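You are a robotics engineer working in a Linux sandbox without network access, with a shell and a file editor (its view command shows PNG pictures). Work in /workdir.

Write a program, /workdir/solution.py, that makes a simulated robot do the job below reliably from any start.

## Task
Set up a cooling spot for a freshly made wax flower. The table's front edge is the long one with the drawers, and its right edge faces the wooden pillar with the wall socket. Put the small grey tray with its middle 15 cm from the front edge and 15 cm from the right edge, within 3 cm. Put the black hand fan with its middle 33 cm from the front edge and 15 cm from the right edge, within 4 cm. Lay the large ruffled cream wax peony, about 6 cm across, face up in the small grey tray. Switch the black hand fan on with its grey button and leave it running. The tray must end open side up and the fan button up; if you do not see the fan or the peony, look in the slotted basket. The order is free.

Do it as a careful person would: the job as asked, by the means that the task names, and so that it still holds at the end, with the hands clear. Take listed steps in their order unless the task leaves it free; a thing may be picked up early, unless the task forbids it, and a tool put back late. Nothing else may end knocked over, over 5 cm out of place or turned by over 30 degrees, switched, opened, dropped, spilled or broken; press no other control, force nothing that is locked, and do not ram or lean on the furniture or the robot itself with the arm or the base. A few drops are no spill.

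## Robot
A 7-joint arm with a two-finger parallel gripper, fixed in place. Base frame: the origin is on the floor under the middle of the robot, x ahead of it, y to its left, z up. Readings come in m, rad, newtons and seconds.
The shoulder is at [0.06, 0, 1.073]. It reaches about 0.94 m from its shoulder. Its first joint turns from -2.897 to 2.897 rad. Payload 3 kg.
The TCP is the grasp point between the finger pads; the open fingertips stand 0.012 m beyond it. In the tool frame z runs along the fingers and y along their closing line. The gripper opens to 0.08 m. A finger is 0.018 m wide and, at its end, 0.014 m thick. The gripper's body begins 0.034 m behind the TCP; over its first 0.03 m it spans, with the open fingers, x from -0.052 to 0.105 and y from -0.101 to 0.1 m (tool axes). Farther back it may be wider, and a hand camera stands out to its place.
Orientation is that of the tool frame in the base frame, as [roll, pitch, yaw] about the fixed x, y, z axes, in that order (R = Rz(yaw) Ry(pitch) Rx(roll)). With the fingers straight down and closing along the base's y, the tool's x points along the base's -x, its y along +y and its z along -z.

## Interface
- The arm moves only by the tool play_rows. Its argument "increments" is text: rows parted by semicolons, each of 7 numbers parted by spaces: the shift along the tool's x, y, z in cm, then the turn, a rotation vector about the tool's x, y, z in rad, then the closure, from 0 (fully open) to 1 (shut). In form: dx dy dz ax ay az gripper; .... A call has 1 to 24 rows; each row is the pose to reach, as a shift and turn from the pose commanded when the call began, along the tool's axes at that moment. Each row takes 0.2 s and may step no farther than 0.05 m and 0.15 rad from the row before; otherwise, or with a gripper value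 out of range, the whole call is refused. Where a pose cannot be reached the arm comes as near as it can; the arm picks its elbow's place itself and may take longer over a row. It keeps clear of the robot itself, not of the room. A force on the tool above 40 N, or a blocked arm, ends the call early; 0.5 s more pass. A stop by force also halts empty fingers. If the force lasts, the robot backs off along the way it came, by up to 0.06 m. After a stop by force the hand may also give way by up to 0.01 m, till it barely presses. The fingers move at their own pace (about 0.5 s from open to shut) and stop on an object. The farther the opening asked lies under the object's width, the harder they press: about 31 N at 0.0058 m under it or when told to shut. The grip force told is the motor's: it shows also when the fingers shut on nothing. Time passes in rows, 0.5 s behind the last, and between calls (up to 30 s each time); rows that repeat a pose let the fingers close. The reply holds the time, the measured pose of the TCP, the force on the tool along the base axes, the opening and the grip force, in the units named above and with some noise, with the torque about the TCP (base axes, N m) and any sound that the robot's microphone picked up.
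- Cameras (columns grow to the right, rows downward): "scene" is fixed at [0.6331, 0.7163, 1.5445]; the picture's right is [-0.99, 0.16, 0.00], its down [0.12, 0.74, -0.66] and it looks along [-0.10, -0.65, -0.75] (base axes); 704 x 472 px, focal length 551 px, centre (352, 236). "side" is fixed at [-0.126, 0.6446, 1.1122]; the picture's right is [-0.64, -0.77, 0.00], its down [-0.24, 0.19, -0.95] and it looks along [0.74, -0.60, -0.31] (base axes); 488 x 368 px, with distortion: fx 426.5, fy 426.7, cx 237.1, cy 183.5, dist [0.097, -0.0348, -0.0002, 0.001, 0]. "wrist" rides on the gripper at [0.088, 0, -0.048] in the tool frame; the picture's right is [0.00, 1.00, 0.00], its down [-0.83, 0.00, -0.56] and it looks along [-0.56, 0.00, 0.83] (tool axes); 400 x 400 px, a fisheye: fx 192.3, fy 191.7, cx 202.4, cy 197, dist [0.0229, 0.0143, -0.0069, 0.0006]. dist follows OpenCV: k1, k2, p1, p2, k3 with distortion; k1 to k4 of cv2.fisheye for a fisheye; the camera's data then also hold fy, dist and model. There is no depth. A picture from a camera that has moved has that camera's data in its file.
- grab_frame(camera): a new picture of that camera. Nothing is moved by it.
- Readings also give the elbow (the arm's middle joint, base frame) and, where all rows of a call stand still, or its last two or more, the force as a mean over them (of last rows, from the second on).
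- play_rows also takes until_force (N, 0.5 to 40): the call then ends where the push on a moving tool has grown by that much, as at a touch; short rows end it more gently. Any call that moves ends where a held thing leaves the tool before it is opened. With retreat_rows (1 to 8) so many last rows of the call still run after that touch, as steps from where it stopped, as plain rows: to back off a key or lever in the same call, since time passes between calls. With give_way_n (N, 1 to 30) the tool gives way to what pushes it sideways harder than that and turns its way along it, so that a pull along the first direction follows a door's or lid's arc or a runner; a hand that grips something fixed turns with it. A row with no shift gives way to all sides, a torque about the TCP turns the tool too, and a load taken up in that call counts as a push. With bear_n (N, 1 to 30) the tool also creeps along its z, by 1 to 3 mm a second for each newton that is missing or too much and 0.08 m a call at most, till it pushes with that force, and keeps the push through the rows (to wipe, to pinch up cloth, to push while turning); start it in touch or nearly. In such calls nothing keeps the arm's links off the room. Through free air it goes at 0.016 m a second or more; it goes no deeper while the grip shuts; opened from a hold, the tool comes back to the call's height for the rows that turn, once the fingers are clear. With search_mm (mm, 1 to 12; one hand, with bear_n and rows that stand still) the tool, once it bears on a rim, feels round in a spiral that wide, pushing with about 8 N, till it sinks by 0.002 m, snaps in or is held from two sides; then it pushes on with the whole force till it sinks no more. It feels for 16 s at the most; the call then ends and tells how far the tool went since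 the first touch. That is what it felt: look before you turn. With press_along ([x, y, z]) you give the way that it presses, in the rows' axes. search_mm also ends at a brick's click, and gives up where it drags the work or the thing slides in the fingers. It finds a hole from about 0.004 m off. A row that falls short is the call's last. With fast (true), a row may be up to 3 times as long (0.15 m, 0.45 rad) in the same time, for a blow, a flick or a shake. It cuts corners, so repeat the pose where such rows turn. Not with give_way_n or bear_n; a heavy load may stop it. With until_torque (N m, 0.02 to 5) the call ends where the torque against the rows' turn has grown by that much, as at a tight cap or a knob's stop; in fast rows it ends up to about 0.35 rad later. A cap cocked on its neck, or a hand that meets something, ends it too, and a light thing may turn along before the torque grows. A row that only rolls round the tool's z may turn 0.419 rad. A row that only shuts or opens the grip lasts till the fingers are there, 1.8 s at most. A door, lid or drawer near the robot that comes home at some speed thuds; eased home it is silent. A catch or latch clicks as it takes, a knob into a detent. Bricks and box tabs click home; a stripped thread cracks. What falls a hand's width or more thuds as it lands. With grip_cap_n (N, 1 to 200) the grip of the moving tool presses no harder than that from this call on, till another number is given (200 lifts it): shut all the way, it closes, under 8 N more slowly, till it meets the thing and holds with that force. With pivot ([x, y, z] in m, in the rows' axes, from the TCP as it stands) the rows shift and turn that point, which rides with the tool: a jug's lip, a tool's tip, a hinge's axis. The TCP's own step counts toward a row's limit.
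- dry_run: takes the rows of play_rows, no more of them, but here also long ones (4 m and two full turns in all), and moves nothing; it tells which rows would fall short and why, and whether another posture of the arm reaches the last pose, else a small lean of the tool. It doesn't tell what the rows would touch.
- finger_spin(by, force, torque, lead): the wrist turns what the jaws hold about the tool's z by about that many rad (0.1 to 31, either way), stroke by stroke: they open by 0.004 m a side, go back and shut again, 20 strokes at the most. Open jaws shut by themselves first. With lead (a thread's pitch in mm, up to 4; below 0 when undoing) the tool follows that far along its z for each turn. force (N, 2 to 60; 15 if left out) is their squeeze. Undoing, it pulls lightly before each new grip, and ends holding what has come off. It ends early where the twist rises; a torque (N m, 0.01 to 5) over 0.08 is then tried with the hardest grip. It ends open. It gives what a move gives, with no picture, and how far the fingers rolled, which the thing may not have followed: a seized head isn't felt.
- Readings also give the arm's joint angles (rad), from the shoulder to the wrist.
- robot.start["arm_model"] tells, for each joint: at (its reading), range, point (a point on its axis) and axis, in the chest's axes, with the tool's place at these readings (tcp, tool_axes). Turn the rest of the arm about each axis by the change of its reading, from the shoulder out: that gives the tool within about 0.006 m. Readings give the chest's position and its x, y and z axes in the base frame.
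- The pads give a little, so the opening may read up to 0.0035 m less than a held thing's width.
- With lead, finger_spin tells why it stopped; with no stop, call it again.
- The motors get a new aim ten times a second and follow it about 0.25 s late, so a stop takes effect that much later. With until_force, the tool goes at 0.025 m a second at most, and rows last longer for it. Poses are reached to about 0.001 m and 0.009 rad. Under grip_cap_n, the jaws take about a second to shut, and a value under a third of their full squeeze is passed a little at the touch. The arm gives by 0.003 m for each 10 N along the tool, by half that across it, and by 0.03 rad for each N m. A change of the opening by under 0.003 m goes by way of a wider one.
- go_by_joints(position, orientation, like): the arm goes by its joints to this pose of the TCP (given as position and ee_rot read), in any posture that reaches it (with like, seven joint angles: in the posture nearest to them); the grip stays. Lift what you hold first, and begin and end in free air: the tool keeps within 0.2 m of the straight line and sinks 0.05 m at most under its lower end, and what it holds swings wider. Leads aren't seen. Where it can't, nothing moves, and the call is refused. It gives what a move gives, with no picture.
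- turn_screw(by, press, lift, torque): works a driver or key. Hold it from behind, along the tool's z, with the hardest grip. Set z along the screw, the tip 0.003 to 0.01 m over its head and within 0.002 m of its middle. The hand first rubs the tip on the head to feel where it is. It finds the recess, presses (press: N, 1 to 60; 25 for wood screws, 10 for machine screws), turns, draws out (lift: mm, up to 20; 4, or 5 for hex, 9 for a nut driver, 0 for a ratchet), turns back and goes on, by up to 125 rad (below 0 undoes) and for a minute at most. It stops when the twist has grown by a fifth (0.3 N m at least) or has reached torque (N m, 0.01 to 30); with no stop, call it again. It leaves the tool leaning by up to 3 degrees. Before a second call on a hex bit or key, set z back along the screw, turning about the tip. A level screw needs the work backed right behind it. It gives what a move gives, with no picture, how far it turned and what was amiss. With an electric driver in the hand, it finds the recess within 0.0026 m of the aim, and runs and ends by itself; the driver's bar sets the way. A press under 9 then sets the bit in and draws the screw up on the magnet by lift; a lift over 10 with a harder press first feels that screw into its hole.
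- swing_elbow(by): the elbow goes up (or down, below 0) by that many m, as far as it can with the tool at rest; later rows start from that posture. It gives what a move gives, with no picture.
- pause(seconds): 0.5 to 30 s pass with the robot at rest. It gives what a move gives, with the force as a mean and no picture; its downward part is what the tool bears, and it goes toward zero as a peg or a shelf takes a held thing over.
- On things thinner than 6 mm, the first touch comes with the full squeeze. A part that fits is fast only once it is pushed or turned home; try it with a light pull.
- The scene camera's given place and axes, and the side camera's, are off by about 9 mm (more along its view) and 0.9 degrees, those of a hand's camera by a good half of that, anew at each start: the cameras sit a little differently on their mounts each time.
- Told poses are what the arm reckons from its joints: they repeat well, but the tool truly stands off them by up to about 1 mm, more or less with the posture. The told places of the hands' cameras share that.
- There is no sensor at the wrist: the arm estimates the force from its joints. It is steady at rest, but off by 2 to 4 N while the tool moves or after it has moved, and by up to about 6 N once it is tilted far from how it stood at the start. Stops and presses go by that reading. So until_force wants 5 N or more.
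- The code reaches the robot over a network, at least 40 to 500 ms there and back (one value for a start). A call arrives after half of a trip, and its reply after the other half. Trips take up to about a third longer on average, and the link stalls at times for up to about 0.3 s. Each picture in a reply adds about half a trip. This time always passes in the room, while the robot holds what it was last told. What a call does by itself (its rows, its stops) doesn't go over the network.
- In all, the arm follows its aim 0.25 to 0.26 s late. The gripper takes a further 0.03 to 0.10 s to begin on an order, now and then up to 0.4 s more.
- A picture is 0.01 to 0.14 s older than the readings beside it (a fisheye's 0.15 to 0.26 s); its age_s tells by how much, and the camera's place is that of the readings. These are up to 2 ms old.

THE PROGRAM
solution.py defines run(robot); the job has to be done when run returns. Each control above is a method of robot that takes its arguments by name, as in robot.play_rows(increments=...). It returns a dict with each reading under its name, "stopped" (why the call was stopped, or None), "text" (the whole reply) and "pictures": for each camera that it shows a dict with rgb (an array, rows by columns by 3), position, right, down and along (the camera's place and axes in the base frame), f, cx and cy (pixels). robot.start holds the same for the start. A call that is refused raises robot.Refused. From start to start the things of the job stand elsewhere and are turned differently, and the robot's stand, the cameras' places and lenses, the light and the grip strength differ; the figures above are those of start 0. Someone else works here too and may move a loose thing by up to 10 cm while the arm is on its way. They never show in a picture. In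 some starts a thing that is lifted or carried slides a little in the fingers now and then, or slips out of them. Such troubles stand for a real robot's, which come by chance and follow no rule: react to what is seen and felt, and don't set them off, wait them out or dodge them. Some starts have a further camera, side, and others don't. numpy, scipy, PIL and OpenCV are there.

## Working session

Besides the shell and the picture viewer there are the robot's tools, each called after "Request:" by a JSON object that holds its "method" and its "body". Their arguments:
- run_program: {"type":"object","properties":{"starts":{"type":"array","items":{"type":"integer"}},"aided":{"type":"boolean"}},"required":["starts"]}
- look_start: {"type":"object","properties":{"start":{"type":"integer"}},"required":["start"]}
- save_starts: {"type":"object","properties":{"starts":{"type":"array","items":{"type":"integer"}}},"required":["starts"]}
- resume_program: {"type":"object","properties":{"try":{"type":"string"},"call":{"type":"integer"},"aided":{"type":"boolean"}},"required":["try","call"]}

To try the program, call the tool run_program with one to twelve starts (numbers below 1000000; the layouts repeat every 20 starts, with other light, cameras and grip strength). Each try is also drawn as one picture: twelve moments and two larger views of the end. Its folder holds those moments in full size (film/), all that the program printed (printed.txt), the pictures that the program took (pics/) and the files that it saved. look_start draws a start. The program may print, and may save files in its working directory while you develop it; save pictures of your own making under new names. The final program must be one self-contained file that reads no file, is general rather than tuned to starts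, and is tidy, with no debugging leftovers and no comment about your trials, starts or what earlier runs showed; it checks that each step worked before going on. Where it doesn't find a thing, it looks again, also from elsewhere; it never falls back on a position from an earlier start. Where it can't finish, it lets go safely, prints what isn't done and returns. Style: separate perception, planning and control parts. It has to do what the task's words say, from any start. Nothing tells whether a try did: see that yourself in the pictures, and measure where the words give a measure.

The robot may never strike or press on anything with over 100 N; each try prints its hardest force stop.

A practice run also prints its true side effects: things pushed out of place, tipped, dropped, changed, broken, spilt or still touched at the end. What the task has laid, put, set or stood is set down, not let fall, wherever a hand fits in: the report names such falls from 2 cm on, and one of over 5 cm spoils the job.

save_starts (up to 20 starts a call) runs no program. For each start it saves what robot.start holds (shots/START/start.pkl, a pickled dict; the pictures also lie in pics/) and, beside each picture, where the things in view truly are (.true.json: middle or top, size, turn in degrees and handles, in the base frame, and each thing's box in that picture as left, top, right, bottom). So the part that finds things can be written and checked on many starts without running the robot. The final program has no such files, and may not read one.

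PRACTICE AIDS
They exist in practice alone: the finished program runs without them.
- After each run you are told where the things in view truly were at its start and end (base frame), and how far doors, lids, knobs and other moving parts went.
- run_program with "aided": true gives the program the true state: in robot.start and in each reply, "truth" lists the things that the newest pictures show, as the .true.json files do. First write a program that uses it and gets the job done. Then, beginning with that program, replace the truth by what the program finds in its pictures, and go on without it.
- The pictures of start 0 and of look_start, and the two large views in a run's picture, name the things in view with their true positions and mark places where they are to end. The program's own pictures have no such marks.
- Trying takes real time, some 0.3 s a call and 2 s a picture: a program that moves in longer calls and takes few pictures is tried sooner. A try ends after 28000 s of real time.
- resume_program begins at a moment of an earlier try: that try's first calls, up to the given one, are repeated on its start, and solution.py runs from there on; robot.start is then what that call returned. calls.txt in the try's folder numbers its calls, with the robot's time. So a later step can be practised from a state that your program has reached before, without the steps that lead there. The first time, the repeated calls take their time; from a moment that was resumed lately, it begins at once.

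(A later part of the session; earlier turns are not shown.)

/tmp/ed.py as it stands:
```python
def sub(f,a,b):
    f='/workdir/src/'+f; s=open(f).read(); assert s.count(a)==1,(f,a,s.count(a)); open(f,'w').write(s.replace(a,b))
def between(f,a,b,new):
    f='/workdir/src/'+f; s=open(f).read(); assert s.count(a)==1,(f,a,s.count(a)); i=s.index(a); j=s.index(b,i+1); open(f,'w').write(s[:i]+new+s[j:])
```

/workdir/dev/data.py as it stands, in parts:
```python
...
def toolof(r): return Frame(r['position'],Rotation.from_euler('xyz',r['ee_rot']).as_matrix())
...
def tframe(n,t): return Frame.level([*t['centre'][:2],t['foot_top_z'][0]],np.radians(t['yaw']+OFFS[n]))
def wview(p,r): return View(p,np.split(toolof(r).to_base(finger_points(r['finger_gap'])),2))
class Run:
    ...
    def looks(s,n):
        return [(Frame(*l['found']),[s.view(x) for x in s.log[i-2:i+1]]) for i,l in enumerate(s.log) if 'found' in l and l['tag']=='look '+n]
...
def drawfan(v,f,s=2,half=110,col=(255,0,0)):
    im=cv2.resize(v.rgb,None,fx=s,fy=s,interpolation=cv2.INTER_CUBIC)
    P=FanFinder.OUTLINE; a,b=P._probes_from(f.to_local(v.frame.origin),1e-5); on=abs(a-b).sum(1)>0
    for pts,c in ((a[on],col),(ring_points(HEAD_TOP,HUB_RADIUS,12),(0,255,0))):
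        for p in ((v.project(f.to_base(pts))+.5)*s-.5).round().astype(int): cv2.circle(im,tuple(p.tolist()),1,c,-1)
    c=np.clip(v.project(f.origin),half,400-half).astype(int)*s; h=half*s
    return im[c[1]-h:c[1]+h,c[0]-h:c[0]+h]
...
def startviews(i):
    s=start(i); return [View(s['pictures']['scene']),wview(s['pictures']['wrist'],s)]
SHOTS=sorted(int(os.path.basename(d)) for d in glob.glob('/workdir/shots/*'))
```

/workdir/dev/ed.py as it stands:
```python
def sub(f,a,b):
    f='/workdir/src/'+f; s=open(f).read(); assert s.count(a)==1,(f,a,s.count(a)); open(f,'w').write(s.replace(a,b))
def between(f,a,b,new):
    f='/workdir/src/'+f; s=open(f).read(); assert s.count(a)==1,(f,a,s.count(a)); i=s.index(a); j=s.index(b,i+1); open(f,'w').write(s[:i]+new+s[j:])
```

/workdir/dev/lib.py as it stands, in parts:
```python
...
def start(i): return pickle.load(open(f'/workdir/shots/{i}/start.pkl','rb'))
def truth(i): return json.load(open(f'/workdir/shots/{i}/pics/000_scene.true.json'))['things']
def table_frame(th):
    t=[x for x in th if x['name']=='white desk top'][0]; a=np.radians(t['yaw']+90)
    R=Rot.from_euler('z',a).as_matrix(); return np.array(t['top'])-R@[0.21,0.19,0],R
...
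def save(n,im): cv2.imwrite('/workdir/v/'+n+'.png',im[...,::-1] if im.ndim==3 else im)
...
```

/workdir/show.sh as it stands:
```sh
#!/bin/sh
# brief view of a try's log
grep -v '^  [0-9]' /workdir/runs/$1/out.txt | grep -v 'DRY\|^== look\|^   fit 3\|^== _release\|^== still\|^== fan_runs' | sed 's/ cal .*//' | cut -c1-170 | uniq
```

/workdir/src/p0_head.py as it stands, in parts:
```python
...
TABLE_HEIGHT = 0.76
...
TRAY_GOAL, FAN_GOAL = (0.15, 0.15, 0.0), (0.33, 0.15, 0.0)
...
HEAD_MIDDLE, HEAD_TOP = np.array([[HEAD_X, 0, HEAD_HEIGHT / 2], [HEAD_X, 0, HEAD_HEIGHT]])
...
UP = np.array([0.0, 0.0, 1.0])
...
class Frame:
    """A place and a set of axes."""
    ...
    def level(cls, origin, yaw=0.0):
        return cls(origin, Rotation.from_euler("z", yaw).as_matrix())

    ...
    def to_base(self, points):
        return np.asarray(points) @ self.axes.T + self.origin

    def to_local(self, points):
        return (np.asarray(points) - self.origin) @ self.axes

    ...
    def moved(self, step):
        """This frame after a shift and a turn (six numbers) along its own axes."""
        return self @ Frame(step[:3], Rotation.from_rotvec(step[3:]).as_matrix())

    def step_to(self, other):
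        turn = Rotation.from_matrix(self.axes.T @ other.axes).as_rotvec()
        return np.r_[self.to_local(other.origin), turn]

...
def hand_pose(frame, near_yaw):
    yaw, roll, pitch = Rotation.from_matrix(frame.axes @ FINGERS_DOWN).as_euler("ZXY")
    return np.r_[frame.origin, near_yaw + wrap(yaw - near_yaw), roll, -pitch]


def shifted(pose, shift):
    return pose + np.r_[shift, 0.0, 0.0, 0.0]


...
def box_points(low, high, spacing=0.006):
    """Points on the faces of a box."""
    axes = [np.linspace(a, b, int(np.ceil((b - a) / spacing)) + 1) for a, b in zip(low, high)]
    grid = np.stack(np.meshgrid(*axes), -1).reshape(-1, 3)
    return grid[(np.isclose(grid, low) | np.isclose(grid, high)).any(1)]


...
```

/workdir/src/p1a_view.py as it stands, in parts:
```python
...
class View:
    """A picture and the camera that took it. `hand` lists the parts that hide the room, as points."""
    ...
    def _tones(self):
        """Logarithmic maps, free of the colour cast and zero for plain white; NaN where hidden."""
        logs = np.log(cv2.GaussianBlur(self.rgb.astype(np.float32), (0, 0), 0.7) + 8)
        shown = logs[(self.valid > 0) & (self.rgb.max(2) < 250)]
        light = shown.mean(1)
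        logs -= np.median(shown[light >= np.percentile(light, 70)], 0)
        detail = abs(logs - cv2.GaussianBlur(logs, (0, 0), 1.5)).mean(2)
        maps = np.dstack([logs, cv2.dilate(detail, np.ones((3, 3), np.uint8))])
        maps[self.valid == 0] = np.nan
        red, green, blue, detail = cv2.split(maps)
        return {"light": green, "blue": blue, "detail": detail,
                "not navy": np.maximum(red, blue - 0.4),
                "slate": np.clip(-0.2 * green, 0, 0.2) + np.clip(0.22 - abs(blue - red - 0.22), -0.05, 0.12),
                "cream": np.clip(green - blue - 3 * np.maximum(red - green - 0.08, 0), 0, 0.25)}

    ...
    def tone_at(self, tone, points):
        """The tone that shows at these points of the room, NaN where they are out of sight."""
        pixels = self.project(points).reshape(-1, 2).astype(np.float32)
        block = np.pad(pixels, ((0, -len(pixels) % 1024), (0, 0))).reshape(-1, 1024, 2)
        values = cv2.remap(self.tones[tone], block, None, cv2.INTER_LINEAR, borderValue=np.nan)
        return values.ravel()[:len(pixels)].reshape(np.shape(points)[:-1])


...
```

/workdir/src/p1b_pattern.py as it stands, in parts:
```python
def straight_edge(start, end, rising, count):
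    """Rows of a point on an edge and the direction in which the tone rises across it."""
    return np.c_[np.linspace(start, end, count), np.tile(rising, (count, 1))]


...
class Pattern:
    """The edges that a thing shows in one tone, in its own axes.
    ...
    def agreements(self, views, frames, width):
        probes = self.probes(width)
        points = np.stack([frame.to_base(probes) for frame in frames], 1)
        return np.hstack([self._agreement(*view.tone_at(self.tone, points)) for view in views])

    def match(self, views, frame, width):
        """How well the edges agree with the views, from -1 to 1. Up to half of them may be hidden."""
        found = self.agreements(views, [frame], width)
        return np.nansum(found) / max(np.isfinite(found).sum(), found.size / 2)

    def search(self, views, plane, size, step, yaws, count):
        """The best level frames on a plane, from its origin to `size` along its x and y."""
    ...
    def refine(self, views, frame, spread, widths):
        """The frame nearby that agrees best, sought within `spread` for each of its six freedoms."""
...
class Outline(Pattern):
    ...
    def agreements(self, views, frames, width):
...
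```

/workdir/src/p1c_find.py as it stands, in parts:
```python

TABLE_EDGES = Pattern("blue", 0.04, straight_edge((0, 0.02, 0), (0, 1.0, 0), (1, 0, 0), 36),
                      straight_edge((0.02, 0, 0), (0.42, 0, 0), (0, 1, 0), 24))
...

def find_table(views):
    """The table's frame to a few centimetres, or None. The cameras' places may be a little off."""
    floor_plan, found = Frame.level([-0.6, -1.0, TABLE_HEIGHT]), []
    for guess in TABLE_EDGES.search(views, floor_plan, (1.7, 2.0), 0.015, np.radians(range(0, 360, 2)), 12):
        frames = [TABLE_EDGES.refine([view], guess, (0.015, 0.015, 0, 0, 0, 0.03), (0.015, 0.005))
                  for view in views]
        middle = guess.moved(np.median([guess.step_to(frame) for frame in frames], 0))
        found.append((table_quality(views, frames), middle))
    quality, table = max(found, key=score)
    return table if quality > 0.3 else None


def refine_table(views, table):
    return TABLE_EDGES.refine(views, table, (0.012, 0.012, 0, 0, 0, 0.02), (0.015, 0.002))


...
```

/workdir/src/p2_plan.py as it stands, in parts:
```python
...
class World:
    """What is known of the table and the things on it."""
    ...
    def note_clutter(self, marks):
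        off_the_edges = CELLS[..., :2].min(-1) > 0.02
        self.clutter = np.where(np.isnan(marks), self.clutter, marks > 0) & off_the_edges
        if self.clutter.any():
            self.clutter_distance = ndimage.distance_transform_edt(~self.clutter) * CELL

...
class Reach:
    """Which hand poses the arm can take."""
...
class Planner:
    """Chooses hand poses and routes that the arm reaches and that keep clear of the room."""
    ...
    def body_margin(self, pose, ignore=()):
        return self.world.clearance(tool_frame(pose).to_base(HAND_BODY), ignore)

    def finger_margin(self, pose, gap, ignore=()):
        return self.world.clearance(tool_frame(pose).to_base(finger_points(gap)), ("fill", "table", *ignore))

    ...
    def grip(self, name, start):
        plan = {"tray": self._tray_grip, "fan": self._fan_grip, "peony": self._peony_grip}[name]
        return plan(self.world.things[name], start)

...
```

View /workdir/v/a.png

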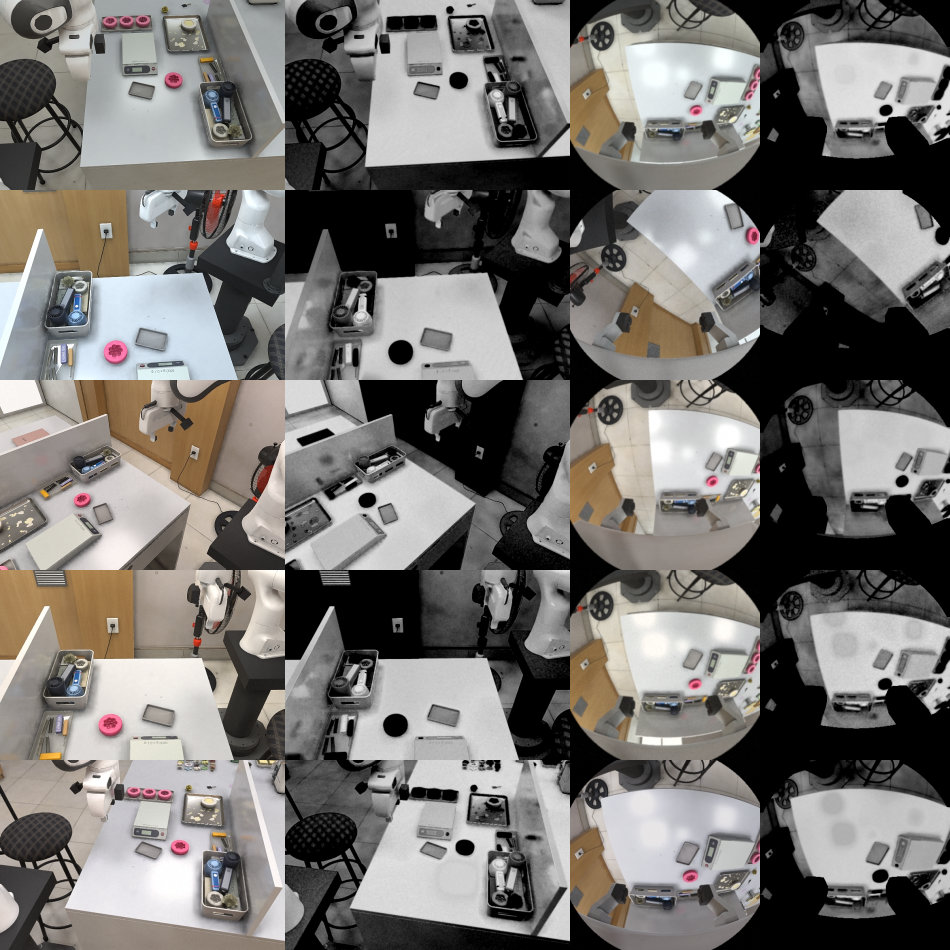

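```bash
cd /workdir/dev; python3 - <<'E'
from ed import *
sub('p1a_view.py','''        return {"light": green, "blue": blue, "detail": detail,
''','''        return {"light": green, "detail": detail,
                "cool white": np.clip(np.minimum(blue, 0) / 2 + np.minimum(3 * (blue - red), 0.1), -0.45, 0.05),
''')
between('p1c_find.py','TABLE_EDGES =','def find_table','''TABLE_EDGES = Pattern("cool white", 0.3, straight_edge((0, 0.02, 0), (0, 1.0, 0), (1, 0, 0), 36),
                      straight_edge((0.02, 0, 0), (0.42, 0, 0), (0, 1, 0), 24))
PAST_THE_CORNER = Pattern("cool white", 0.3, straight_edge((0, -0.2, 0), (0, -0.03, 0), (1, 0, 0), 12))


def table_quality(views, frames):
    """High where both edges show all along, border a broad top and end at the corner."""
    shown, overrun = [], []
    for view, frame in zip(views, frames):
        shown.append(np.min([TABLE_EDGES.agreements([view], [frame], width)[0] for width in (0.01, 0.03)], 0))
        overrun.append(PAST_THE_CORNER.match([view], frame, 0.015))
    stretches = [np.nansum(part) / max(np.isfinite(part).sum(), 8)
                 for part in np.split(np.array(shown), [12, 36], 1)]
    return (np.mean(stretches) + min(stretches) - max(0.0, np.mean(overrun))) / 2


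''')
E
cat > t5.py <<'E'
from data import *
import sys
from multiprocessing import Pool
cv2.setNumThreads(1)
def one(i):
    views=startviews(i); T=Frame(*table_frame(truth(i)))
    floor_plan, good,bad = Frame.level([-0.6, -1.0, TABLE_HEIGHT]), [(-1,0)],[]
    for guess in TABLE_EDGES.search(views, floor_plan, (1.7, 2.0), 0.015, np.radians(range(0, 360, 2)), 12):
        frames = [TABLE_EDGES.refine([view], guess, (0.015, 0.015, 0, 0, 0, 0.03), (0.015, 0.005)) for view in views]
        middle = guess.moved(np.median([guess.step_to(frame) for frame in frames], 0)); e=T.step_to(middle)
        (good if np.linalg.norm(e*[1,1,1,0,0,.3])<0.035 else bad).append((table_quality(views, frames),(e[[0,1,5]]*[100,100,57]).round().astype(int).tolist()))
    return i,max(good),max(bad)
with Pool(2) as p: R=p.map(one,SHOTS)
R.sort(key=lambda r:r[1][0]-r[2][0])
for i,g,b in R[:10]: print(i,'%.2f'%g[0],g[1],'%.2f'%b[0],b[1])
print(len(R),np.percentile([r[1][0]*100 for r in R],[0,5,50]),np.percentile([r[2][0]*100 for r in R],[50,95,100]))
E
OMP_NUM_THREADS=1 python3 t5.py
```

```text
201 -1.00 0 0.59 [7, -1, 0]
158 0.27 [1, 1, 0] 0.38 [-15, 4, 176]
129 0.24 [0, 0, 0] 0.25 [-19, 6, -162]
174 0.27 [-1, 0, -1] 0.29 [-23, 0, -172]
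0 0.36 [-1, 0, 0] 0.36 [5, 0, 0]
104 0.28 [2, 1, 0] 0.27 [-15, 3, 176]
111 0.39 [0, 1, 0] 0.36 [0, -4, 0]
137 0.26 [-1, -1, 0] 0.23 [52, -1, 89]
157 0.39 [-1, 0, 0] 0.36 [0, 10, 0]
126 0.23 [-1, 0, -1] 0.17 [0, 45, -90]
80 [-100.    26.8   48.6] [22.4 38.7 59.4]
```

```bash
cd /workdir/dev; cat > t1.py <<'E'
from data import *
rows=[]
for i in (201,158,129,174,126):
    row=[]
    for v in startviews(i):
        h=190; t=np.nan_to_num(v.tones['cool white'],nan=-1)
        for im in (v.rgb,np.dstack([np.clip(225+400*t,0,255)]*3).astype(np.uint8)):
            row.append(cv2.resize(im,(int(h*1.5) if im.shape[1]>400 else h,h),interpolation=cv2.INTER_AREA))
    rows.append(np.hstack(row))
save('a',np.vstack(rows))
E
python3 t1.py
```

```text
(no output)
```

View /workdir/v/a.png

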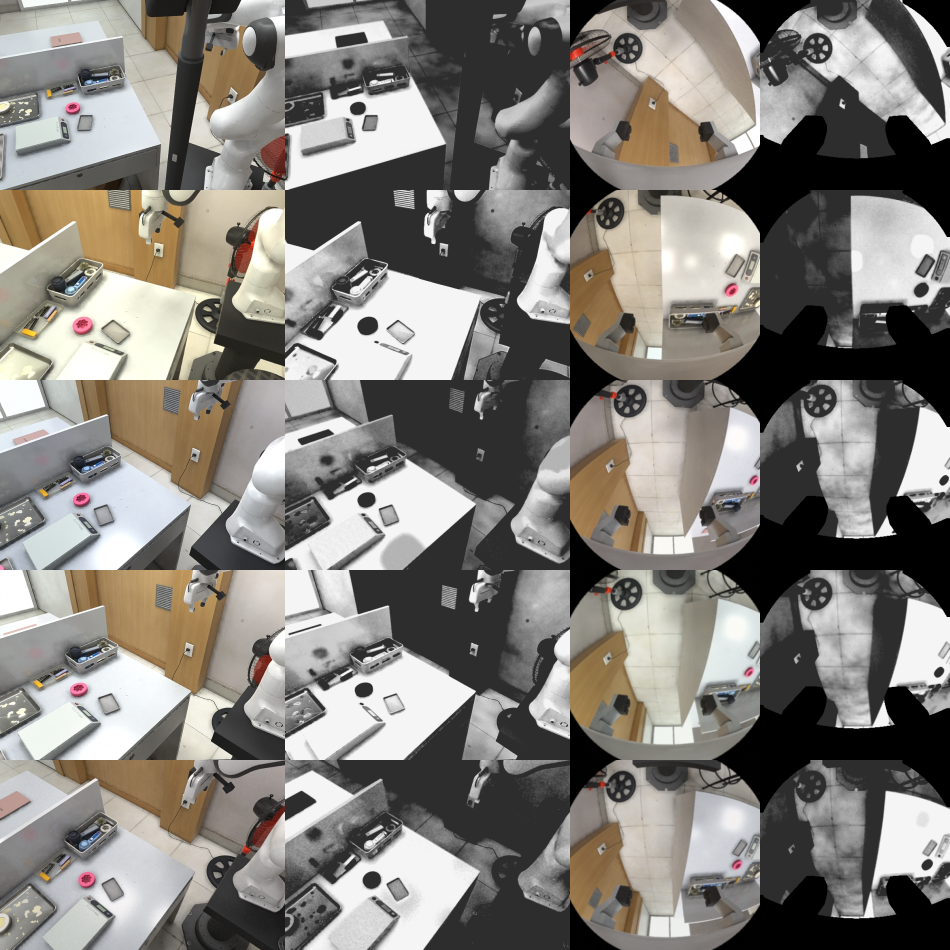

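```bash
cd /workdir/dev; python3 - <<'E'
from ed import *
between('p1c_find.py','TABLE_EDGES =','def find_table','''TABLE_EDGES = Pattern("cool white", 0.3, straight_edge((0, 0.02, 0), (0, 0.7, 0), (1, 0, 0), 30),
                      straight_edge((0.02, 0, 0), (0.42, 0, 0), (0, 1, 0), 30))
PAST_THE_CORNER = Pattern("cool white", 0.3, straight_edge((0, -0.2, 0), (0, -0.03, 0), (1, 0, 0), 12))


def table_quality(views, frames):
    """High where both edges show, end at the corner and have a white top between them."""
    edges, whites, overruns = [], [], []
    for view, frame in zip(views, frames):
        edges.append(np.min([TABLE_EDGES.agreements([view], [frame], width)[0] for width in (0.01, 0.03)], 0))
        top = view.tone_at("cool white", frame.to_base(box_points((0.02, 0.02, 0), (0.4, 0.4, 0), 0.02)))
        whites.append(np.clip(2 + top / 0.12, 0, 1))
        overruns.append(PAST_THE_CORNER.match([view], frame, 0.015))
    weaker = min(np.nansum(edge) / max(np.isfinite(edge).sum(), 10) for edge in np.hsplit(np.array(edges), 2))
    return (weaker - max(0.0, np.mean(overruns))) * np.nan_to_num(np.fmin.reduce(whites)).mean()


''')
E
sed -i 's/<0.035 else/<0.06 else/' t5.py; OMP_NUM_THREADS=1 python3 t5.py
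```

```text
201 -1.00 0 0.50 [7, -1, 0]
124 0.28 [-1, -1, 0] 0.29 [-6, 2, -11]
140 0.41 [-1, -1, 0] 0.37 [-1, 67, -89]
157 0.17 [-1, 0, 0] 0.12 [0, -8, 0]
150 0.43 [0, -1, 0] 0.35 [1, 56, -90]
120 0.23 [0, -1, 0] 0.15 [49, 49, 171]
12 0.23 [0, 0, 0] 0.11 [53, 12, 103]
6 0.40 [0, 0, 0] 0.27 [43, 0, 90]
7 0.37 [-1, 0, -1] 0.23 [-1, 6, -1]
131 0.32 [0, 0, 0] 0.17 [45, -1, 89]
80 [-100.    23.5   44.8] [14.4 26.6 50.1]
```

```bash
cd /workdir/dev; python3 - <<'E'
from ed import *
between('p1c_find.py','TABLE_EDGES =','def find_table','''TABLE_EDGES = Pattern("cool white", 0.3, straight_edge((0, 0.02, 0), (0, 0.9, 0), (1, 0, 0), 30),
                      straight_edge((0.02, 0, 0), (0.42, 0, 0), (0, 1, 0), 30))
PAST_THE_CORNER = [Pattern("cool white", 0.3, straight_edge((0, -0.2, 0), (0, -0.03, 0), (1, 0, 0), 12)),
                   Pattern("cool white", 0.3, straight_edge((-0.2, 0, 0), (-0.03, 0, 0), (0, 1, 0), 12))]


def table_quality(views, frames):
    """High where both edges show, end at the corner and have a white top between them."""
    edges, whites, overruns = [], [], []
    for view, frame in zip(views, frames):
        edges.append(np.min([TABLE_EDGES.agreements([view], [frame], width)[0] for width in (0.005, 0.03)], 0))
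        top = view.tone_at("cool white", frame.to_base(box_points((0.02, 0.02, 0), (0.4, 0.4, 0), 0.02)))
        whites.append(np.clip(2 + top / 0.15, 0, 1))
        overruns.append([edge.match([view], frame, 0.008) for edge in PAST_THE_CORNER])
    weaker = min(np.nansum(edge) / max(np.isfinite(edge).sum(), 10) for edge in np.hsplit(np.array(edges), 2))
    global DBG; DBG=np.round([weaker,*np.mean(overruns, 0),np.nan_to_num(np.fmin.reduce(whites)).mean()],2).tolist()
    return (weaker - max(0.0, *np.mean(overruns, 0))) * np.nan_to_num(np.fmin.reduce(whites)).mean()


''')
E
sed -i 's/astype(int).tolist()))/astype(int).tolist()+DBG_()))/; s/^def one/def DBG_(): return table_quality.__globals__["DBG"]\ndef one/' t5.py; OMP_NUM_THREADS=1 python3 t5.py
```

```text
201 -1.00 0 0.49 [7, -1, 0, 0.58, 0.02, 0.02, 0.89]
124 0.28 [-1, -1, 0, 0.32, 0.0, 0.01, 0.91] 0.22 [-6, 2, -10, 0.25, -0.11, -0.02, 0.9]
125 0.32 [0, -1, 0, 0.4, 0.03, -0.03, 0.87] 0.23 [-6, -2, -1, 0.36, 0.04, -0.15, 0.72]
10 0.24 [0, 1, 0, 0.31, 0.04, -0.05, 0.91] 0.12 [7, 1, 0, 0.14, -0.02, -0.02, 0.86]
120 0.27 [0, -1, 0, 0.31, 0.01, -0.1, 0.9] 0.14 [14, -1, -1, 0.21, -0.04, -0.13, 0.65]
157 0.22 [-1, 0, 0, 0.34, 0.04, 0.01, 0.69] 0.08 [43, 69, -178, 0.11, -0.06, -0.0, 0.7]
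159 0.25 [0, 0, 0, 0.43, 0.02, -0.03, 0.61] 0.10 [0, -9, 0, 0.3, 0.02, -0.03, 0.34]
1 0.40 [0, -1, -1, 0.47, 0.03, 0.01, 0.91] 0.24 [0, -8, -1, 0.32, 0.02, 0.03, 0.83]
131 0.30 [0, 0, 0, 0.43, 0.09, -0.02, 0.9] 0.13 [0, 51, -89, 0.15, 0.0, 0.0, 0.89]
105 0.45 [0, 0, 0, 0.56, 0.04, 0.03, 0.88] 0.27 [-6, 0, 0, 0.41, 0.04, -0.11, 0.71]
80 [-100.    25.2   45.5] [ 8.7 22.3 49.4]
```

```bash
cd /workdir/dev; sed -i 's/return table if quality > 0.3 else None/return table if quality > 0.15 else None/' ../src/p1c_find.py; cat > t6.py <<'E'
from data import *
from multiprocessing import Pool
cv2.setNumThreads(1)
def one(d):
    r=Run(d)
    vs=[View(r.start['pictures']['scene'])]+[wview(l['pictures']['wrist'],l['reading']) for l in r.log if l['tag']=='_find_table']
    t=find_table(vs); sv=r.views('survey'); t2=refine_table(sv,t); t2=refine_table(sv,t2)
    e=lambda t:r.table.step_to(t)[[0,1,5]]*[1000,1000,57.3]
    return '%s %s %s goalerr %s q %.2f'%(r.name,e(t),e(t2),(t2.to_base([TRAY_GOAL,FAN_GOAL])-r.table.to_base([TRAY_GOAL,FAN_GOAL]))[:,:2].ravel()*1000,table_quality(sv,[t2]*len(sv)))
with Pool(2) as p: print('\n'.join(p.map(one,sorted(glob.glob('/workdir/runs/009*')+glob.glob('/workdir/runs/01[12]*')))))
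E
OMP_NUM_THREADS=1 python3 t6.py
```

```text
009_start0 [-13.1  -4.4  -0.4] [-0.5 -3.5  0. ] goalerr [-0.6 -3.5 -0.6 -3.3] q 0.31
009_start1 [-1.4 -3.7 -0.5] [ 1.5 -2.6  0. ] goalerr [ 2.9 -0.8  2.9 -0.8] q 0.39
011_start22 [-3.5 -2.8 -0.4] [ 0.3 -3.8  0.1] goalerr [ 0.1 -3.6  0.1 -3.4] q 0.16
011_start23 [-5.5 -6.9 -0. ] [ 0.2 -3.3  0.3] goalerr [-0.5 -2.6 -0.5 -1.7] q 0.35
011_start26 [ 4.7  1.5 -0.1] [ 2.8 -1.4  0.1] goalerr [ 2.6 -1.2  2.6 -0.9] q 0.43
011_start29 [ 1.7 -6.8 -0.5] [ 2.8 -3.3  0. ] goalerr [ 2.7 -3.2  2.7 -3.1] q 0.42
011_start30 [-0.3  0.6 -0.2] [ 1.2 -2.5  0.2] goalerr [ 0.7 -2.1  0.7 -1.5] q 0.40
011_start31 [-1.1 -5.6  0.3] [ 2.8 -3.4  0.1] goalerr [ 2.5 -3.1  2.5 -2.8] q 0.43
012_start42 [-4.1 -1.3 -0.1] [ 0.1 -1.8 -0. ] goalerr [ 0.2 -1.8  0.2 -1.9] q 0.42
012_start43 [ 0.8 -6.6 -0.1] [ 0.3 -4.1 -0. ] goalerr [ 0.3 -4.2  0.3 -4.2] q 0.44
012_start44 [-8.5  6.   0.3] [-0.1 -3.8  0.2] goalerr [-0.5 -3.3 -0.5 -2.8] q 0.27
012_start46 [-5.  -3.9 -0.2] [ 0.6 -2.4  0.1] goalerr [ 0.4 -2.2  0.4 -1.8] q 0.42
012_start47 [-3.  4.  0.] [ 3.2 -2.   0.3] goalerr [ 2.5 -1.3  2.5 -0.5] q 0.44
012_start48 [-0.7 -6.2  0.3] [-0.8 -2.8 -0. ] goalerr [-0.7 -2.8 -0.7 -2.9] q 0.45
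```

```bash
cd /workdir; ./show.sh 012_start46 | sed -n 12,50p; grep -B6 -A3 "passed its limit" runs/012_start42/out.txt | grep -v 'fit\|DRY' | cut -c1-210
```

```text
LOC fan [0.52  0.183 0.048] yaw 77 tilt 0 err [-1.4  0.2  0.2] 0
== _pick fan
   fit 1 0.46 moved 0.4
== _set_down
   SETDOWN [ 0.627  0.305  0.801 -0.17   0.     0.491] tilt 0
DROPPED fan 0.037 [0.488 0.233 0.126]
== let_go
TRUTH fan [0.801, 0.292, 0.831] -> [0.806, 0.289, 0.829] -102.0 90
LOC fan [0.502 0.186 0.07 ] yaw 78 tilt 91 err [-24.2   5.9  36.7] 90
== _pick fan
== let_go
LOC fan [0.502 0.185 0.068] yaw 78 tilt 89 err [-23.8   7.   35. ] 90
== _pick fan
== let_go
LOC fan [0.502 0.184 0.068] yaw 78 tilt 90 err [-24.3   6.   35.4] 90
== _pick fan
== let_go
LOC fan [0.502 0.184 0.068] yaw 78 tilt 90 err [-24.4   6.2  35.4] 90
== _pick fan
== let_go
LOC fan [0.5   0.185 0.069] yaw 79 tilt 90 err [-24.1   6.1  35.6] 90
== _pick fan
== let_go
LOC peony [0.517 0.073 0.052] yaw 0 tilt 0 err [-2.2  1.2  1.2] 0
== _pick peony
   fit 1 0.32 moved 1.4
== _set_down
   SETDOWN [0.43  0.258 0.778 1.226 0.    0.314] tilt 0
DROPPED peony 0.035 [0.477 0.085 0.106]
== let_go
TRUTH peony [0.8, 0.181, 0.826] -> [0.783, 0.189, 0.825] -78.0 7
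LOC peony [0.501 0.082 0.051] yaw 0 tilt 0 err [-1.5  1.7  3.8] 7
== _pick peony
   fit 1 0.33 moved 2.0
== let_go
TRUTH peony [0.783, 0.189, 0.825] -> [0.786, 0.187, 0.825] -74.0 7
LOC peony [0.505 0.08  0.052] yaw -0 tilt 0 err [-0.3  1.8  4.6] 7
== _pick peony
   fit 1 0.28 moved 3.3
  410.9 [ 0.533  0.383  0.902  1.576 -0.     0.002] err [ 0.2 -0.2  0.1] [-0.8, -1.3, -0.2] 0.0617 0.2 [0.347, 0.419, 0.349, 1.991, -0.199, 0.761, -0.764]  
  415.1 [0.533 0.346 0.846 2.885 0.    0.   ] err [ 0.   0.8 -0. ] [1.1, -1.7, 1.3] 0.0617 0.0 [0.106, 0.522, 0.527, 2.072, -0.428, 0.653, -1.963]  
== still_there peony
  416.7 [0.533 0.346 0.806 2.885 0.    0.   ] err [-0.2  0.4  0.2] [0.9, -0.5, 0.3] 0.0617 0.1 [0.145, 0.606, 0.475, 2.054, -0.489, 0.59, -1.925]  
  421.0 [0.533 0.346 0.771 2.885 0.    0.   ] err [-0.3  0.1  1.5] [-0.1, -0.7, 3.7] 0.0618 0.1 [0.178, 0.681, 0.431, 2.03, -0.534, 0.543, -1.894]  
  422.4 [0.532 0.346 0.771 2.885 0.    0.   ] err [-0.3 -0.5  0.7] [1.2, -1.8, -1.3] 0.0494 0.0 [0.176, 0.679, 0.431, 2.032, -0.534, 0.541, -1.895]  stopped in row 1: the force on the tool passed its limit at 4
  423.7 [ 0.532  0.346  0.792  2.885  0.001 -0.   ] err [0.4 0.4 0.2] [0.5, -1.5, -0.6] 0.0373 0.1 [0.155, 0.635, 0.459, 2.047, -0.511, 0.567, -1.909]  
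== _set_down
   SETDOWN [0.431 0.309 0.775 1.227 0.    0.   ] tilt 0
--
== _pick peony
  489.3 [ 0.512  0.375  0.902  1.576 -0.002  0.   ] err [-0.  -0.5  0.2] [-0.7, -1.3, -1.7] 0.062 0.1 [0.168, 0.394, 0.539, 2.075, -0.297, 0.742, -0.684]  
  492.2 [0.508 0.334 0.846 1.053 0.    0.   ] err [-0.6  0.2 -0.5] [1.5, -2.2, 0.1] 0.062 0.1 [0.232, 0.426, 0.396, 2.183, -0.295, 0.585, -0.204]  
== still_there peony
  493.9 [0.508 0.334 0.806 1.053 0.    0.   ] err [ 0.1  0.4 -0.4] [-0.3, -1.3, -0.9] 0.062 0.0 [0.269, 0.518, 0.347, 2.164, -0.353, 0.515, -0.166]  
  498.3 [0.508 0.334 0.771 1.053 0.    0.   ] err [-0.2 -0.2  1.8] [-0.7, -2.2, 1.7] 0.062 0.0 [0.302, 0.593, 0.305, 2.145, -0.393, 0.457, -0.136]  stopped in row 18: the force on the tool passed its limit at 4
  500.8 [ 0.507  0.333  0.772  1.049  0.001 -0.002] err [ 0.1 -0.1  0.1] [-0.6, -1.3, 0.7] 0.0454 12.5 [0.302, 0.593, 0.305, 2.145, -0.393, 0.457, -0.136]  
  502.1 [ 0.508  0.333  0.792  1.049  0.001 -0.002] err [-0.4 -0.  -0.3] [-0.1, -0.6, -2.1] 0.0454 12.2 [0.283, 0.546, 0.33, 2.161, -0.368, 0.489, -0.154]  
== _set_down
```

```bash
cd /workdir; grep -v 'DRY\|fit' runs/012_start46/out.txt | awk '/DROPPED fan/{f=1} f' | grep -A7 '_pick fan' | cut -c1-130 | grep -B3 -A3 'still_there' | head -16; cd dev; cat > t1.py <<'E'
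from data import *
r=Run('012_start46')
f,vs=r.looks('fan')[1]
r2=Run('011_start22'); sv=r2.views('survey')
b=[]
for v in sv[1::2]:
    t=np.nan_to_num(v.tones['cool white'],nan=-1)
    b+=[cv2.resize(im,(200,200)) for im in (v.rgb,np.dstack([np.clip(225+400*t,0,255)]*3).astype(np.uint8))]
save('a',np.vstack([np.hstack([drawfan(v,f,half=100) for v in vs]),np.hstack(b)]))
E
python3 t1.py
```

```text
  200.4 [ 0.73   0.275  0.932  2.623 -0.002 -0.253] err [-0.2 -0.2 -0. ] [-0.2, -1.9, -2.2] 0.074 0.0 [0.354, 0.614, 0.084, 1.59, 
  204.9 [ 0.703  0.315  0.914  0.873 -0.336  0.263] err [0.7 0.2 0.6] [-0.4, -0.4, -0.9] 0.074 0.0 [0.752, 0.579, -0.307, 1.829, -
  209.1 [ 0.806  0.341  0.902 -0.199 -0.541  0.579] err [-0.3 -0.3 -0.6] [-1.2, 0.7, -1.9] 0.074 0.1 [0.904, 1.246, -0.735, 0.86, 
== still_there fan
  210.5 [ 0.806  0.341  0.865 -0.199 -0.541  0.579] err [ 0.1  0.1 -0.7] [-0.3, 0.0, -1.7] 0.074 0.1 [0.881, 1.312, -0.721, 0.817,
  212.1 [ 0.806  0.341  0.837 -0.199 -0.541  0.579] err [ 0.3  0.5 25.2] [-1.6, -1.6, 0.2] 0.0736 0.0 [0.88, 1.314, -0.719, 0.819,
== let_go
--
  307.8 [ 0.73   0.273  0.932  2.622  0.001 -0.25 ] err [ 0.1 -0.2 -0.1] [-0.9, 0.2, 0.2] 0.074 0.0 [0.319, 0.616, 0.122, 1.588, -
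  312.2 [ 0.703  0.314  0.914  0.87  -0.327  0.276] err [ 0.4 -1.   0.6] [0.2, -0.3, -0.4] 0.074 0.0 [0.714, 0.567, -0.272, 1.845,
  316.4 [ 0.805  0.339  0.902 -0.204 -0.528  0.599] err [-0.   0.7 -0.6] [1.0, 2.3, -2.3] 0.074 0.0 [0.925, 1.225, -0.744, 0.92, -
== still_there fan
  318.0 [ 0.805  0.339  0.865 -0.204 -0.528  0.599] err [-0.5  0.5 -0. ] [-0.8, 0.1, -3.2] 0.074 0.0 [0.909, 1.283, -0.731, 0.895,
  320.2 [ 0.805  0.339  0.837 -0.204 -0.528  0.599] err [ 0.6  0.3 21.4] [0.3, -0.3, -0.8] 0.0738 0.1 [0.904, 1.29, -0.724, 0.899,
== let_go
--
```

View /workdir/v/a.png

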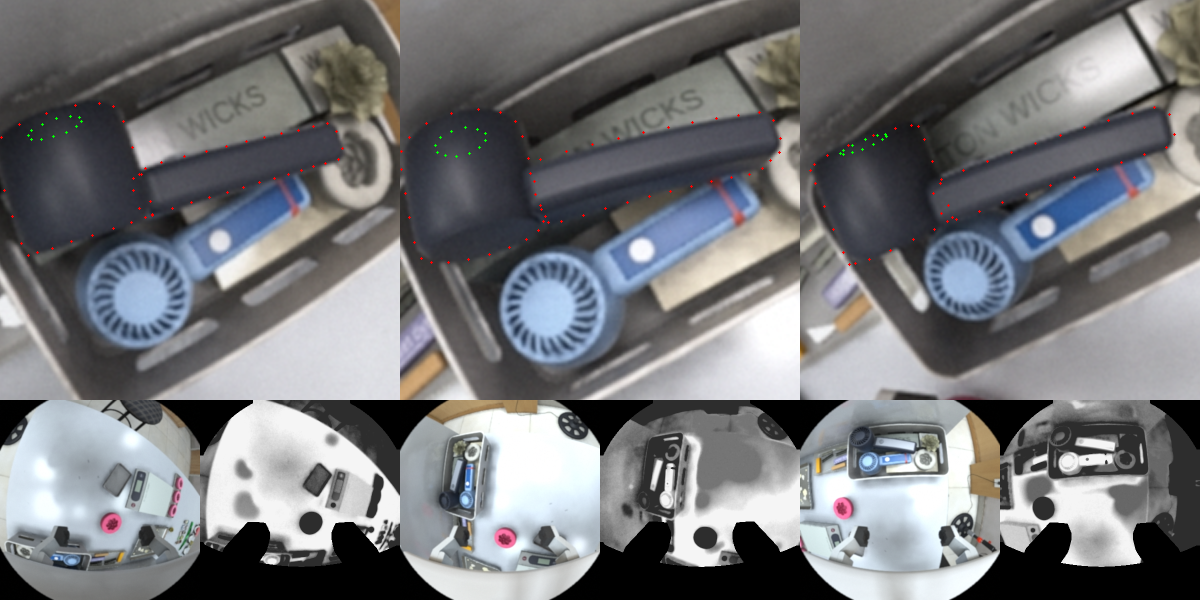

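```bash
cd /workdir; grep -v 'DRY\|fit' runs/012_start46/out.txt | grep -B1 '== let_go' | grep 'changed by' | cut -c1-160 | head -30; grep -n 'play_rows' runs/012_start46/calls.txt | sed -n 55,62p | cut -c1-150
```

```text
  212.1 [ 0.806  0.341  0.837 -0.199 -0.541  0.579] err [ 0.3  0.5 25.2] [-1.6, -1.6, 0.2] 0.0736 0.0 [0.88, 1.314, -0.719, 0.819, -0.091, 1.058, 0.75]  stopped
  320.2 [ 0.805  0.339  0.837 -0.204 -0.528  0.599] err [ 0.6  0.3 21.4] [0.3, -0.3, -0.8] 0.0738 0.1 [0.904, 1.29, -0.724, 0.899, -0.091, 0.988, 0.771]  stoppe
  370.0 [ 0.803  0.34   0.837 -0.186 -0.527  0.583] err [-0.1 -0.1 21.1] [-4.6, 1.3, -0.7] 0.0736 0.2 [0.96, 1.332, -0.848, 0.908, 0.065, 0.991, 0.7]  stopped i
  824.6 [ 0.803  0.342  0.837 -0.232 -0.542  0.584] err [ 0.4  0.2 23.7] [0.1, 0.0, 0.2] 0.074 0.0 [0.768, 1.278, -0.454, 0.756, -0.375, 1.133, 0.864]  stopped 
  875.2 [ 0.803  0.34   0.837 -0.193 -0.539  0.538] err [ 0.7  0.6 19.6] [0.1, -0.7, -0.9] 0.0736 0.1 [0.845, 1.316, -0.658, 0.78, -0.119, 1.094, 0.752]  stoppe
  926.4 [ 0.802  0.339  0.838 -0.201 -0.508  0.562] err [ 0.5  0.5 17.6] [-1.6, -1.7, -1.9] 0.074 0.0 [0.937, 1.328, -0.815, 0.885, 0.054, 1.014, 0.716]  stoppe
  975.1 [ 0.8    0.339  0.838 -0.211 -0.514  0.515] err [ 0.8  0.3 17.2] [0.1, -1.1, -1.4] 0.074 0.1 [0.901, 1.389, -0.866, 0.749, 0.155, 1.133, 0.688]  stopped
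  1022.2 [ 0.801  0.339  0.837 -0.223 -0.511  0.524] err [ 0.4  0.9 18.1] [0.1, -0.8, 0.6] 0.074 0.0 [0.927, 1.417, -0.944, 0.75, 0.237, 1.136, 0.672]  stopped 
  1070.2 [ 0.798  0.339  0.839 -0.098 -0.469  0.419] err [ 0.4  0.7 12.5] [0.9, -2.1, 0.2] 0.074 0.0 [0.944, 1.363, -0.913, 0.853, 0.309, 1.068, 0.531]  stopped
  1306.0 [ 0.797  0.339  0.839 -0.103 -0.502  0.432] err [ 0.6  1.  14.5] [-0.5, 0.4, -2.0] 0.074 0.0 [0.848, 1.272, -0.646, 0.845, -0.035, 1.068, 0.644]  stopp
  1356.3 [ 0.799  0.337  0.838 -0.116 -0.505  0.431] err [ 0.1  0.2 14.2] [-1.1, 0.1, -2.0] 0.074 0.0 [0.871, 1.312, -0.733, 0.817, 0.065, 1.091, 0.621]  stoppe
  1406.9 [ 0.799  0.336  0.839 -0.119 -0.485  0.425] err [ 0.8  1.  12.8] [0.8, -2.6, -1.3] 0.074 0.0 [0.885, 1.333, -0.789, 0.812, 0.147, 1.093, 0.599]  stoppe
  1459.0 [ 0.799  0.335  0.839 -0.107 -0.466  0.399] err [-0.   0.1 10.3] [-0.9, -0.6, -0.1] 0.074 0.2 [0.904, 1.353, -0.855, 0.819, 0.26, 1.096, 0.548]  stoppe
  1509.7 [ 0.799  0.335  0.839 -0.109 -0.471  0.403] err [-0.1  0.1 10.8] [-0.9, -3.0, -1.7] 0.074 0.1 [0.915, 1.367, -0.887, 0.813, 0.291, 1.107, 0.538]  stopp
  1560.6 [ 0.798  0.335  0.839 -0.118 -0.485  0.421] err [ 0.7  0.8 10.3] [0.0, 0.0, 0.6] 0.0738 0.0 [0.944, 1.382, -0.937, 0.834, 0.326, 1.094, 0.531]  stopped
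  1813.8 [ 0.797  0.334  0.839 -0.118 -0.477  0.42 ] err [ 0.2  0.9 10. ] [0.6, -3.1, -0.3] 0.0738 0.0 [0.852, 1.269, -0.66, 0.869, 0.007, 1.054, 0.642]  stoppe
  1864.3 [ 0.797  0.333  0.839 -0.112 -0.473  0.405] err [0.  0.3 9.6] [-0.5, -0.4, -1.5] 0.0738 0.0 [0.869, 1.288, -0.712, 0.862, 0.084, 1.063, 0.602]  stopped
  1911.3 [ 0.797  0.333  0.838 -0.121 -0.477  0.421] err [ 0.8  0.5 10.2] [-0.2, 0.8, -1.1] 0.074 0.0 [0.899, 1.309, -0.782, 0.871, 0.155, 1.054, 0.586]  stoppe
  1958.3 [ 0.797  0.333  0.839 -0.115 -0.463  0.406] err [-0.2  1.   8.6] [-1.0, -0.4, -1.7] 0.0738 0.0 [0.913, 1.321, -0.817, 0.874, 0.213, 1.056, 0.569]  stop
  2005.2 [ 0.798  0.333  0.838 -0.119 -0.47   0.403] err [-0.1  0.2  9.4] [0.6, -1.6, -0.7] 0.0738 0.1 [0.913, 1.344, -0.85, 0.843, 0.246, 1.086, 0.562]  stoppe
  2054.8 [ 0.796  0.332  0.839 -0.125 -0.497  0.378] err [0.8 0.9 9.4] [1.1, 0.1, -2.8] 0.074 0.1 [0.878, 1.396, -0.883, 0.724, 0.278, 1.187, 0.56]  stopped in 
108:108 213.3 s play_rows
109:109 215.1 s play_rows
110:110 216.5 s play_rows
111:111 221.8 s play_rows
113:113 226.4 s play_rows
116:116 229.4 s play_rows
119:119 232.6 s play_rows
121:121 251.6 s play_rows
```

```bash
cd /workdir/dev; cat >> data.py <<'E'
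def world_at(r,name,k):
    """World as known at the k-th locate of name."""
    w=World(r.table); n=-1
    for l in r.log:
        if 'found' in l:
            w.things[l['tag'].split()[1]]=Frame(*l['found']); w.table=Frame(*l['table']); w.note_clutter(l['clutter'].astype(float))
            n+=l['tag']=='look '+name
            if n==k: break
    if 'peony' not in w.things: w.things['peony']=tframe('peony',l['T']['peony'])
    j=l['reading']['joint angles']
    return w,Planner(w,Reach(r.start),lambda p:True),hand_pose(toolof(l['reading']),j[0]+j[2]-j[4]-j[6])
E
cat > t1.py <<'E'
from data import *
r=Run('012_start46')
def show(w,p,pose):
  for dz in (0.04,0.03,0.025,0.02,0.01,0):
    q=shifted(pose,dz*UP)
    print(dz,np.array([p.body_margin(q),p.finger_margin(q,0.074,['fan']),p.finger_margin(q,0.074,['basket']),p.finger_margin(q,0.064,['fan']),p.finger_margin(q,0.055,['fan'])])*1000)
w,p,s=world_at(r,'fan',1); show(w,p,np.array([0.806,0.341,0.837,-0.199,-0.541,0.579]))
print(w.things['basket'].to_local(w.things['fan'].to_base(HEAD_MIDDLE))*1000)
w,p,s=world_at(r,'fan',0); g=p.grip('fan',s); print(g.way[-1].round(3).tolist()); show(w,p,g.way[-1])
print(w.things['basket'].to_local(w.things['fan'].to_base(HEAD_MIDDLE))*1000)
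E
python3 t1.py
```

```text
0.04 [18.5  9.  -1.9 13.5 17.8]
0.03 [18.3  2.6 -3.   7.3 11.7]
0.025 [14.9  0.2 -2.   4.2  8.7]
0.02 [12.4 -1.4 -0.2  1.4  5.8]
0.01 [ 7.4 -2.   4.9 -1.7 -0. ]
0 [ 3.  -2.  -3.7 -1.9 -1.3]
[ 76.9 -34.7  77.3]
[0.811, 0.341, 0.849, -0.054, 0.0, 0.489]
0.04 [15.9 25.1 21.2 25.4 25.7]
0.03 [15.9 25.1 13.1 25.4 25.7]
0.025 [15.9 25.1 10.4 25.4 25.7]
0.02 [15.9 24.   9.5 24.  24. ]
0.01 [15.9 14.   9.5 14.  14. ]
0 [13.3  4.   3.8  4.   4. ]
[ 79.4 -30.7  71.5]
```

```bash
cd /workdir; for s in 42 43 46 48; do echo "#### $s"; grep -v 'DRY\|fit\|^==' runs/012_start$s/out.txt | grep -B4 "left the tool" | sed -E 's/\[[-0-9., ]{40,}\]( |$)/ /2; s/\] \[[^]]*\] (0\.[0-9]+ [0-9.]+) \[[^]]*\]/] \1/' | cut -c1-125; done
```

```text
#### 42
  421.0 [0.533 0.346 0.771 2.885 0.    0.   ] err [-0.3  0.1  1.5] 0.0618 0.1  
  422.4 [0.532 0.346 0.771 2.885 0.    0.   ] err [-0.3 -0.5  0.7] 0.0494 0.0  stopped in row 1: the force on the tool passed
  423.7 [ 0.532  0.346  0.792  2.885  0.001 -0.   ] err [0.4 0.4 0.2] [0.5, -1.5, -0.6] 0.0373 0.1   
   SETDOWN [0.431 0.309 0.775 1.227 0.    0.   ] tilt 0
  426.1 [0.431 0.309 0.793 1.227 0.    0.   ] err [73.5 26.7  5.8] 0.0141 0.0  stopped in row 7: the held thing left the tool
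--
  458.2 [0.512 0.336 0.77  1.314 0.    0.   ] err [-0.4 -0.2  2.1] 0.0619 0.1  stopped in row 18: the force on the tool chang
  460.7 [ 0.511  0.336  0.772  1.316 -0.     0.003] err [-0.2  0.1  0. ] [1.6, -2.8, 0.4] 0.0454 12.3   
  462.0 [0.511 0.336 0.792 1.315 0.    0.003] err [-0.3  0.1 -0.1] 0.0466 0.2  
   SETDOWN [0.431 0.309 0.775 1.227 0.    0.   ] tilt 0
  463.2 [0.431 0.309 0.793 1.227 0.    0.   ] err [80.4 27.4 -1.1] 0.0334 0.1  stopped in row 1: the held thing left the tool
#### 43
  366.9 [0.692 0.21  0.786 0.002 0.002 0.526] err [ 0.1 -0.2  0.1] 0.0449 14.6  
  368.4 [0.692 0.21  0.806 0.002 0.002 0.527] err [ 0.2 -0.   0.5] 0.0449 13.9  
   SETDOWN [ 0.437  0.249  0.804 -0.696  0.    -1.346] tilt 78
   SETDOWN [ 0.363  0.41   0.801  2.445  0.    -1.306] tilt 80
  375.0 [ 0.49   0.316  0.806  1.296  0.001 -0.443] err [120.7 -90.2  18.7] [1.2, 0.9, -1.2] 0.0202 0.1   stopped in row 8: t
#### 46
  454.1 [ 0.782  0.191  0.901  2.361  0.    -0.628] err [-0.3  0.   0.1] [-1.9, 0.2, -0.1] 0.0619 0.1   
  455.5 [ 0.782  0.191  0.861  2.361  0.    -0.628] err [-0.3  0.   0.4] [0.9, 1.4, 0.3] 0.0619 0.0   
  459.7 [ 0.782  0.191  0.826  2.361  0.    -0.628] err [-0.2 -0.7  0. ] [0.8, 0.5, -2.2] 0.0619 0.0   
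  461.7 [ 0.781  0.19   0.826  2.361  0.002 -0.628] err [-0.2 -0.3  0.2] [0.3, 0.3, -2.0] 0.0454 13.3   
  463.9 [ 0.781  0.19   0.86   2.359  0.004 -0.627] err [ 0.3  0.4 -0.2] [-0.6, -0.5, -1.8] 0.0184 0.0   stopped in row 5: th
--
  543.6 [ 0.66   0.218  0.772  2.884  0.    -0.209] err [-0.3 -0.2  1.7] [0.2, -1.1, 0.9] 0.0619 0.5   
  545.8 [ 0.66   0.218  0.773  2.882 -0.    -0.209] err [-0.  -0.   0.8] [0.1, 0.3, 1.0] 0.0451 12.7   
  547.5 [ 0.66   0.218  0.794  2.884  0.    -0.208] err [-0.1  0.2  1.9] [-1.8, -1.3, 4.5] 0.0298 9.5   
   SETDOWN [ 0.43   0.258  0.777  1.226  0.    -0.209] tilt 0
  549.7 [ 0.43   0.258  0.795  1.226  0.    -0.209] err [165.  -25.4   2.2] [-1.3, 1.0, 0.9] 0.0 1.1   stopped in row 7: the 
#### 48
  1456.6 [ 0.865  0.353  0.914  3.075  0.    -0.908] err [ 0.2 -0.6  0.3] [-1.0, 1.0, 0.7] 0.0736 0.0   
  1458.4 [ 0.865  0.353  0.877  3.075  0.    -0.908] err [0.2 0.2 0.2] [0.1, 0.2, 0.5] 0.0736 0.1   
  1462.2 [ 0.865  0.353  0.849  3.075  0.    -0.908] err [-0.1  0.3  0.2] [-1.1, 1.2, -0.2] 0.0736 0.1   
  1463.7 [ 0.865  0.353  0.849  3.076 -0.001 -0.908] err [ 0.1 -0.  -0. ] [-1.1, 0.9, -0.2] 0.0536 40.1   
  1465.8 [ 0.865  0.353  0.886  3.075 -0.003 -0.909] err [ 0.4 -0.  -1.6] [-0.1, -1.7, 0.5] 0.0 22.5   stopped in row 5: the 
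--
  1497.0 [ 0.866  0.356  0.877  3.24  -0.    -0.908] err [-0.2 -0.2  0.2] [0.9, 0.4, 0.4] 0.0741 0.1   
  1500.8 [ 0.866  0.356  0.849  3.24  -0.    -0.908] err [-0.1 -0.3  0.3] [-0.2, -0.8, 1.2] 0.0741 0.3   
  1502.4 [ 0.866  0.356  0.849  3.242 -0.    -0.907] err [-0.1 -0.2  0.3] [-0.2, -0.9, 0.9] 0.0536 39.7   
  1504.6 [ 0.866  0.356  0.886  3.243 -0.001 -0.906] err [ 0.2  0.1 -0.2] [-0.5, -0.5, 2.4] 0.0 28.2   
  1506.2 [ 0.866  0.356  0.885  3.242 -0.002 -0.905] err [-0.   0.1 -0.3] [-0.2, -0.9, 1.7] 0.0 28.5   stopped in row 1: the 
--
  2106.8 [ 0.863  0.359  0.877  3.309  0.    -0.908] err [ 0.2 -0.3  0.5] [-2.1, -0.2, -0.3] 0.0741 0.1   
  2110.6 [ 0.863  0.359  0.849  3.309  0.    -0.908] err [-0.   0.  -0.1] [-0.7, 1.2, 1.1] 0.0741 0.0   
  2112.1 [ 0.863  0.359  0.849  3.308  0.001 -0.91 ] err [-0.   0.1 -0.2] [-0.1, -0.9, 0.5] 0.0536 39.9   
  2113.9 [ 0.863  0.359  0.886  3.308  0.    -0.91 ] err [0.1 0.3 0.4] [-0.4, -0.2, 0.6] 0.0449 0.2   
  2115.8 [ 0.863  0.359  0.886  3.309 -0.    -0.91 ] err [ 0.   0.  -0.6] [-0.1, 0.0, 0.6] 0.0 27.7   stopped in row 1: the h
```

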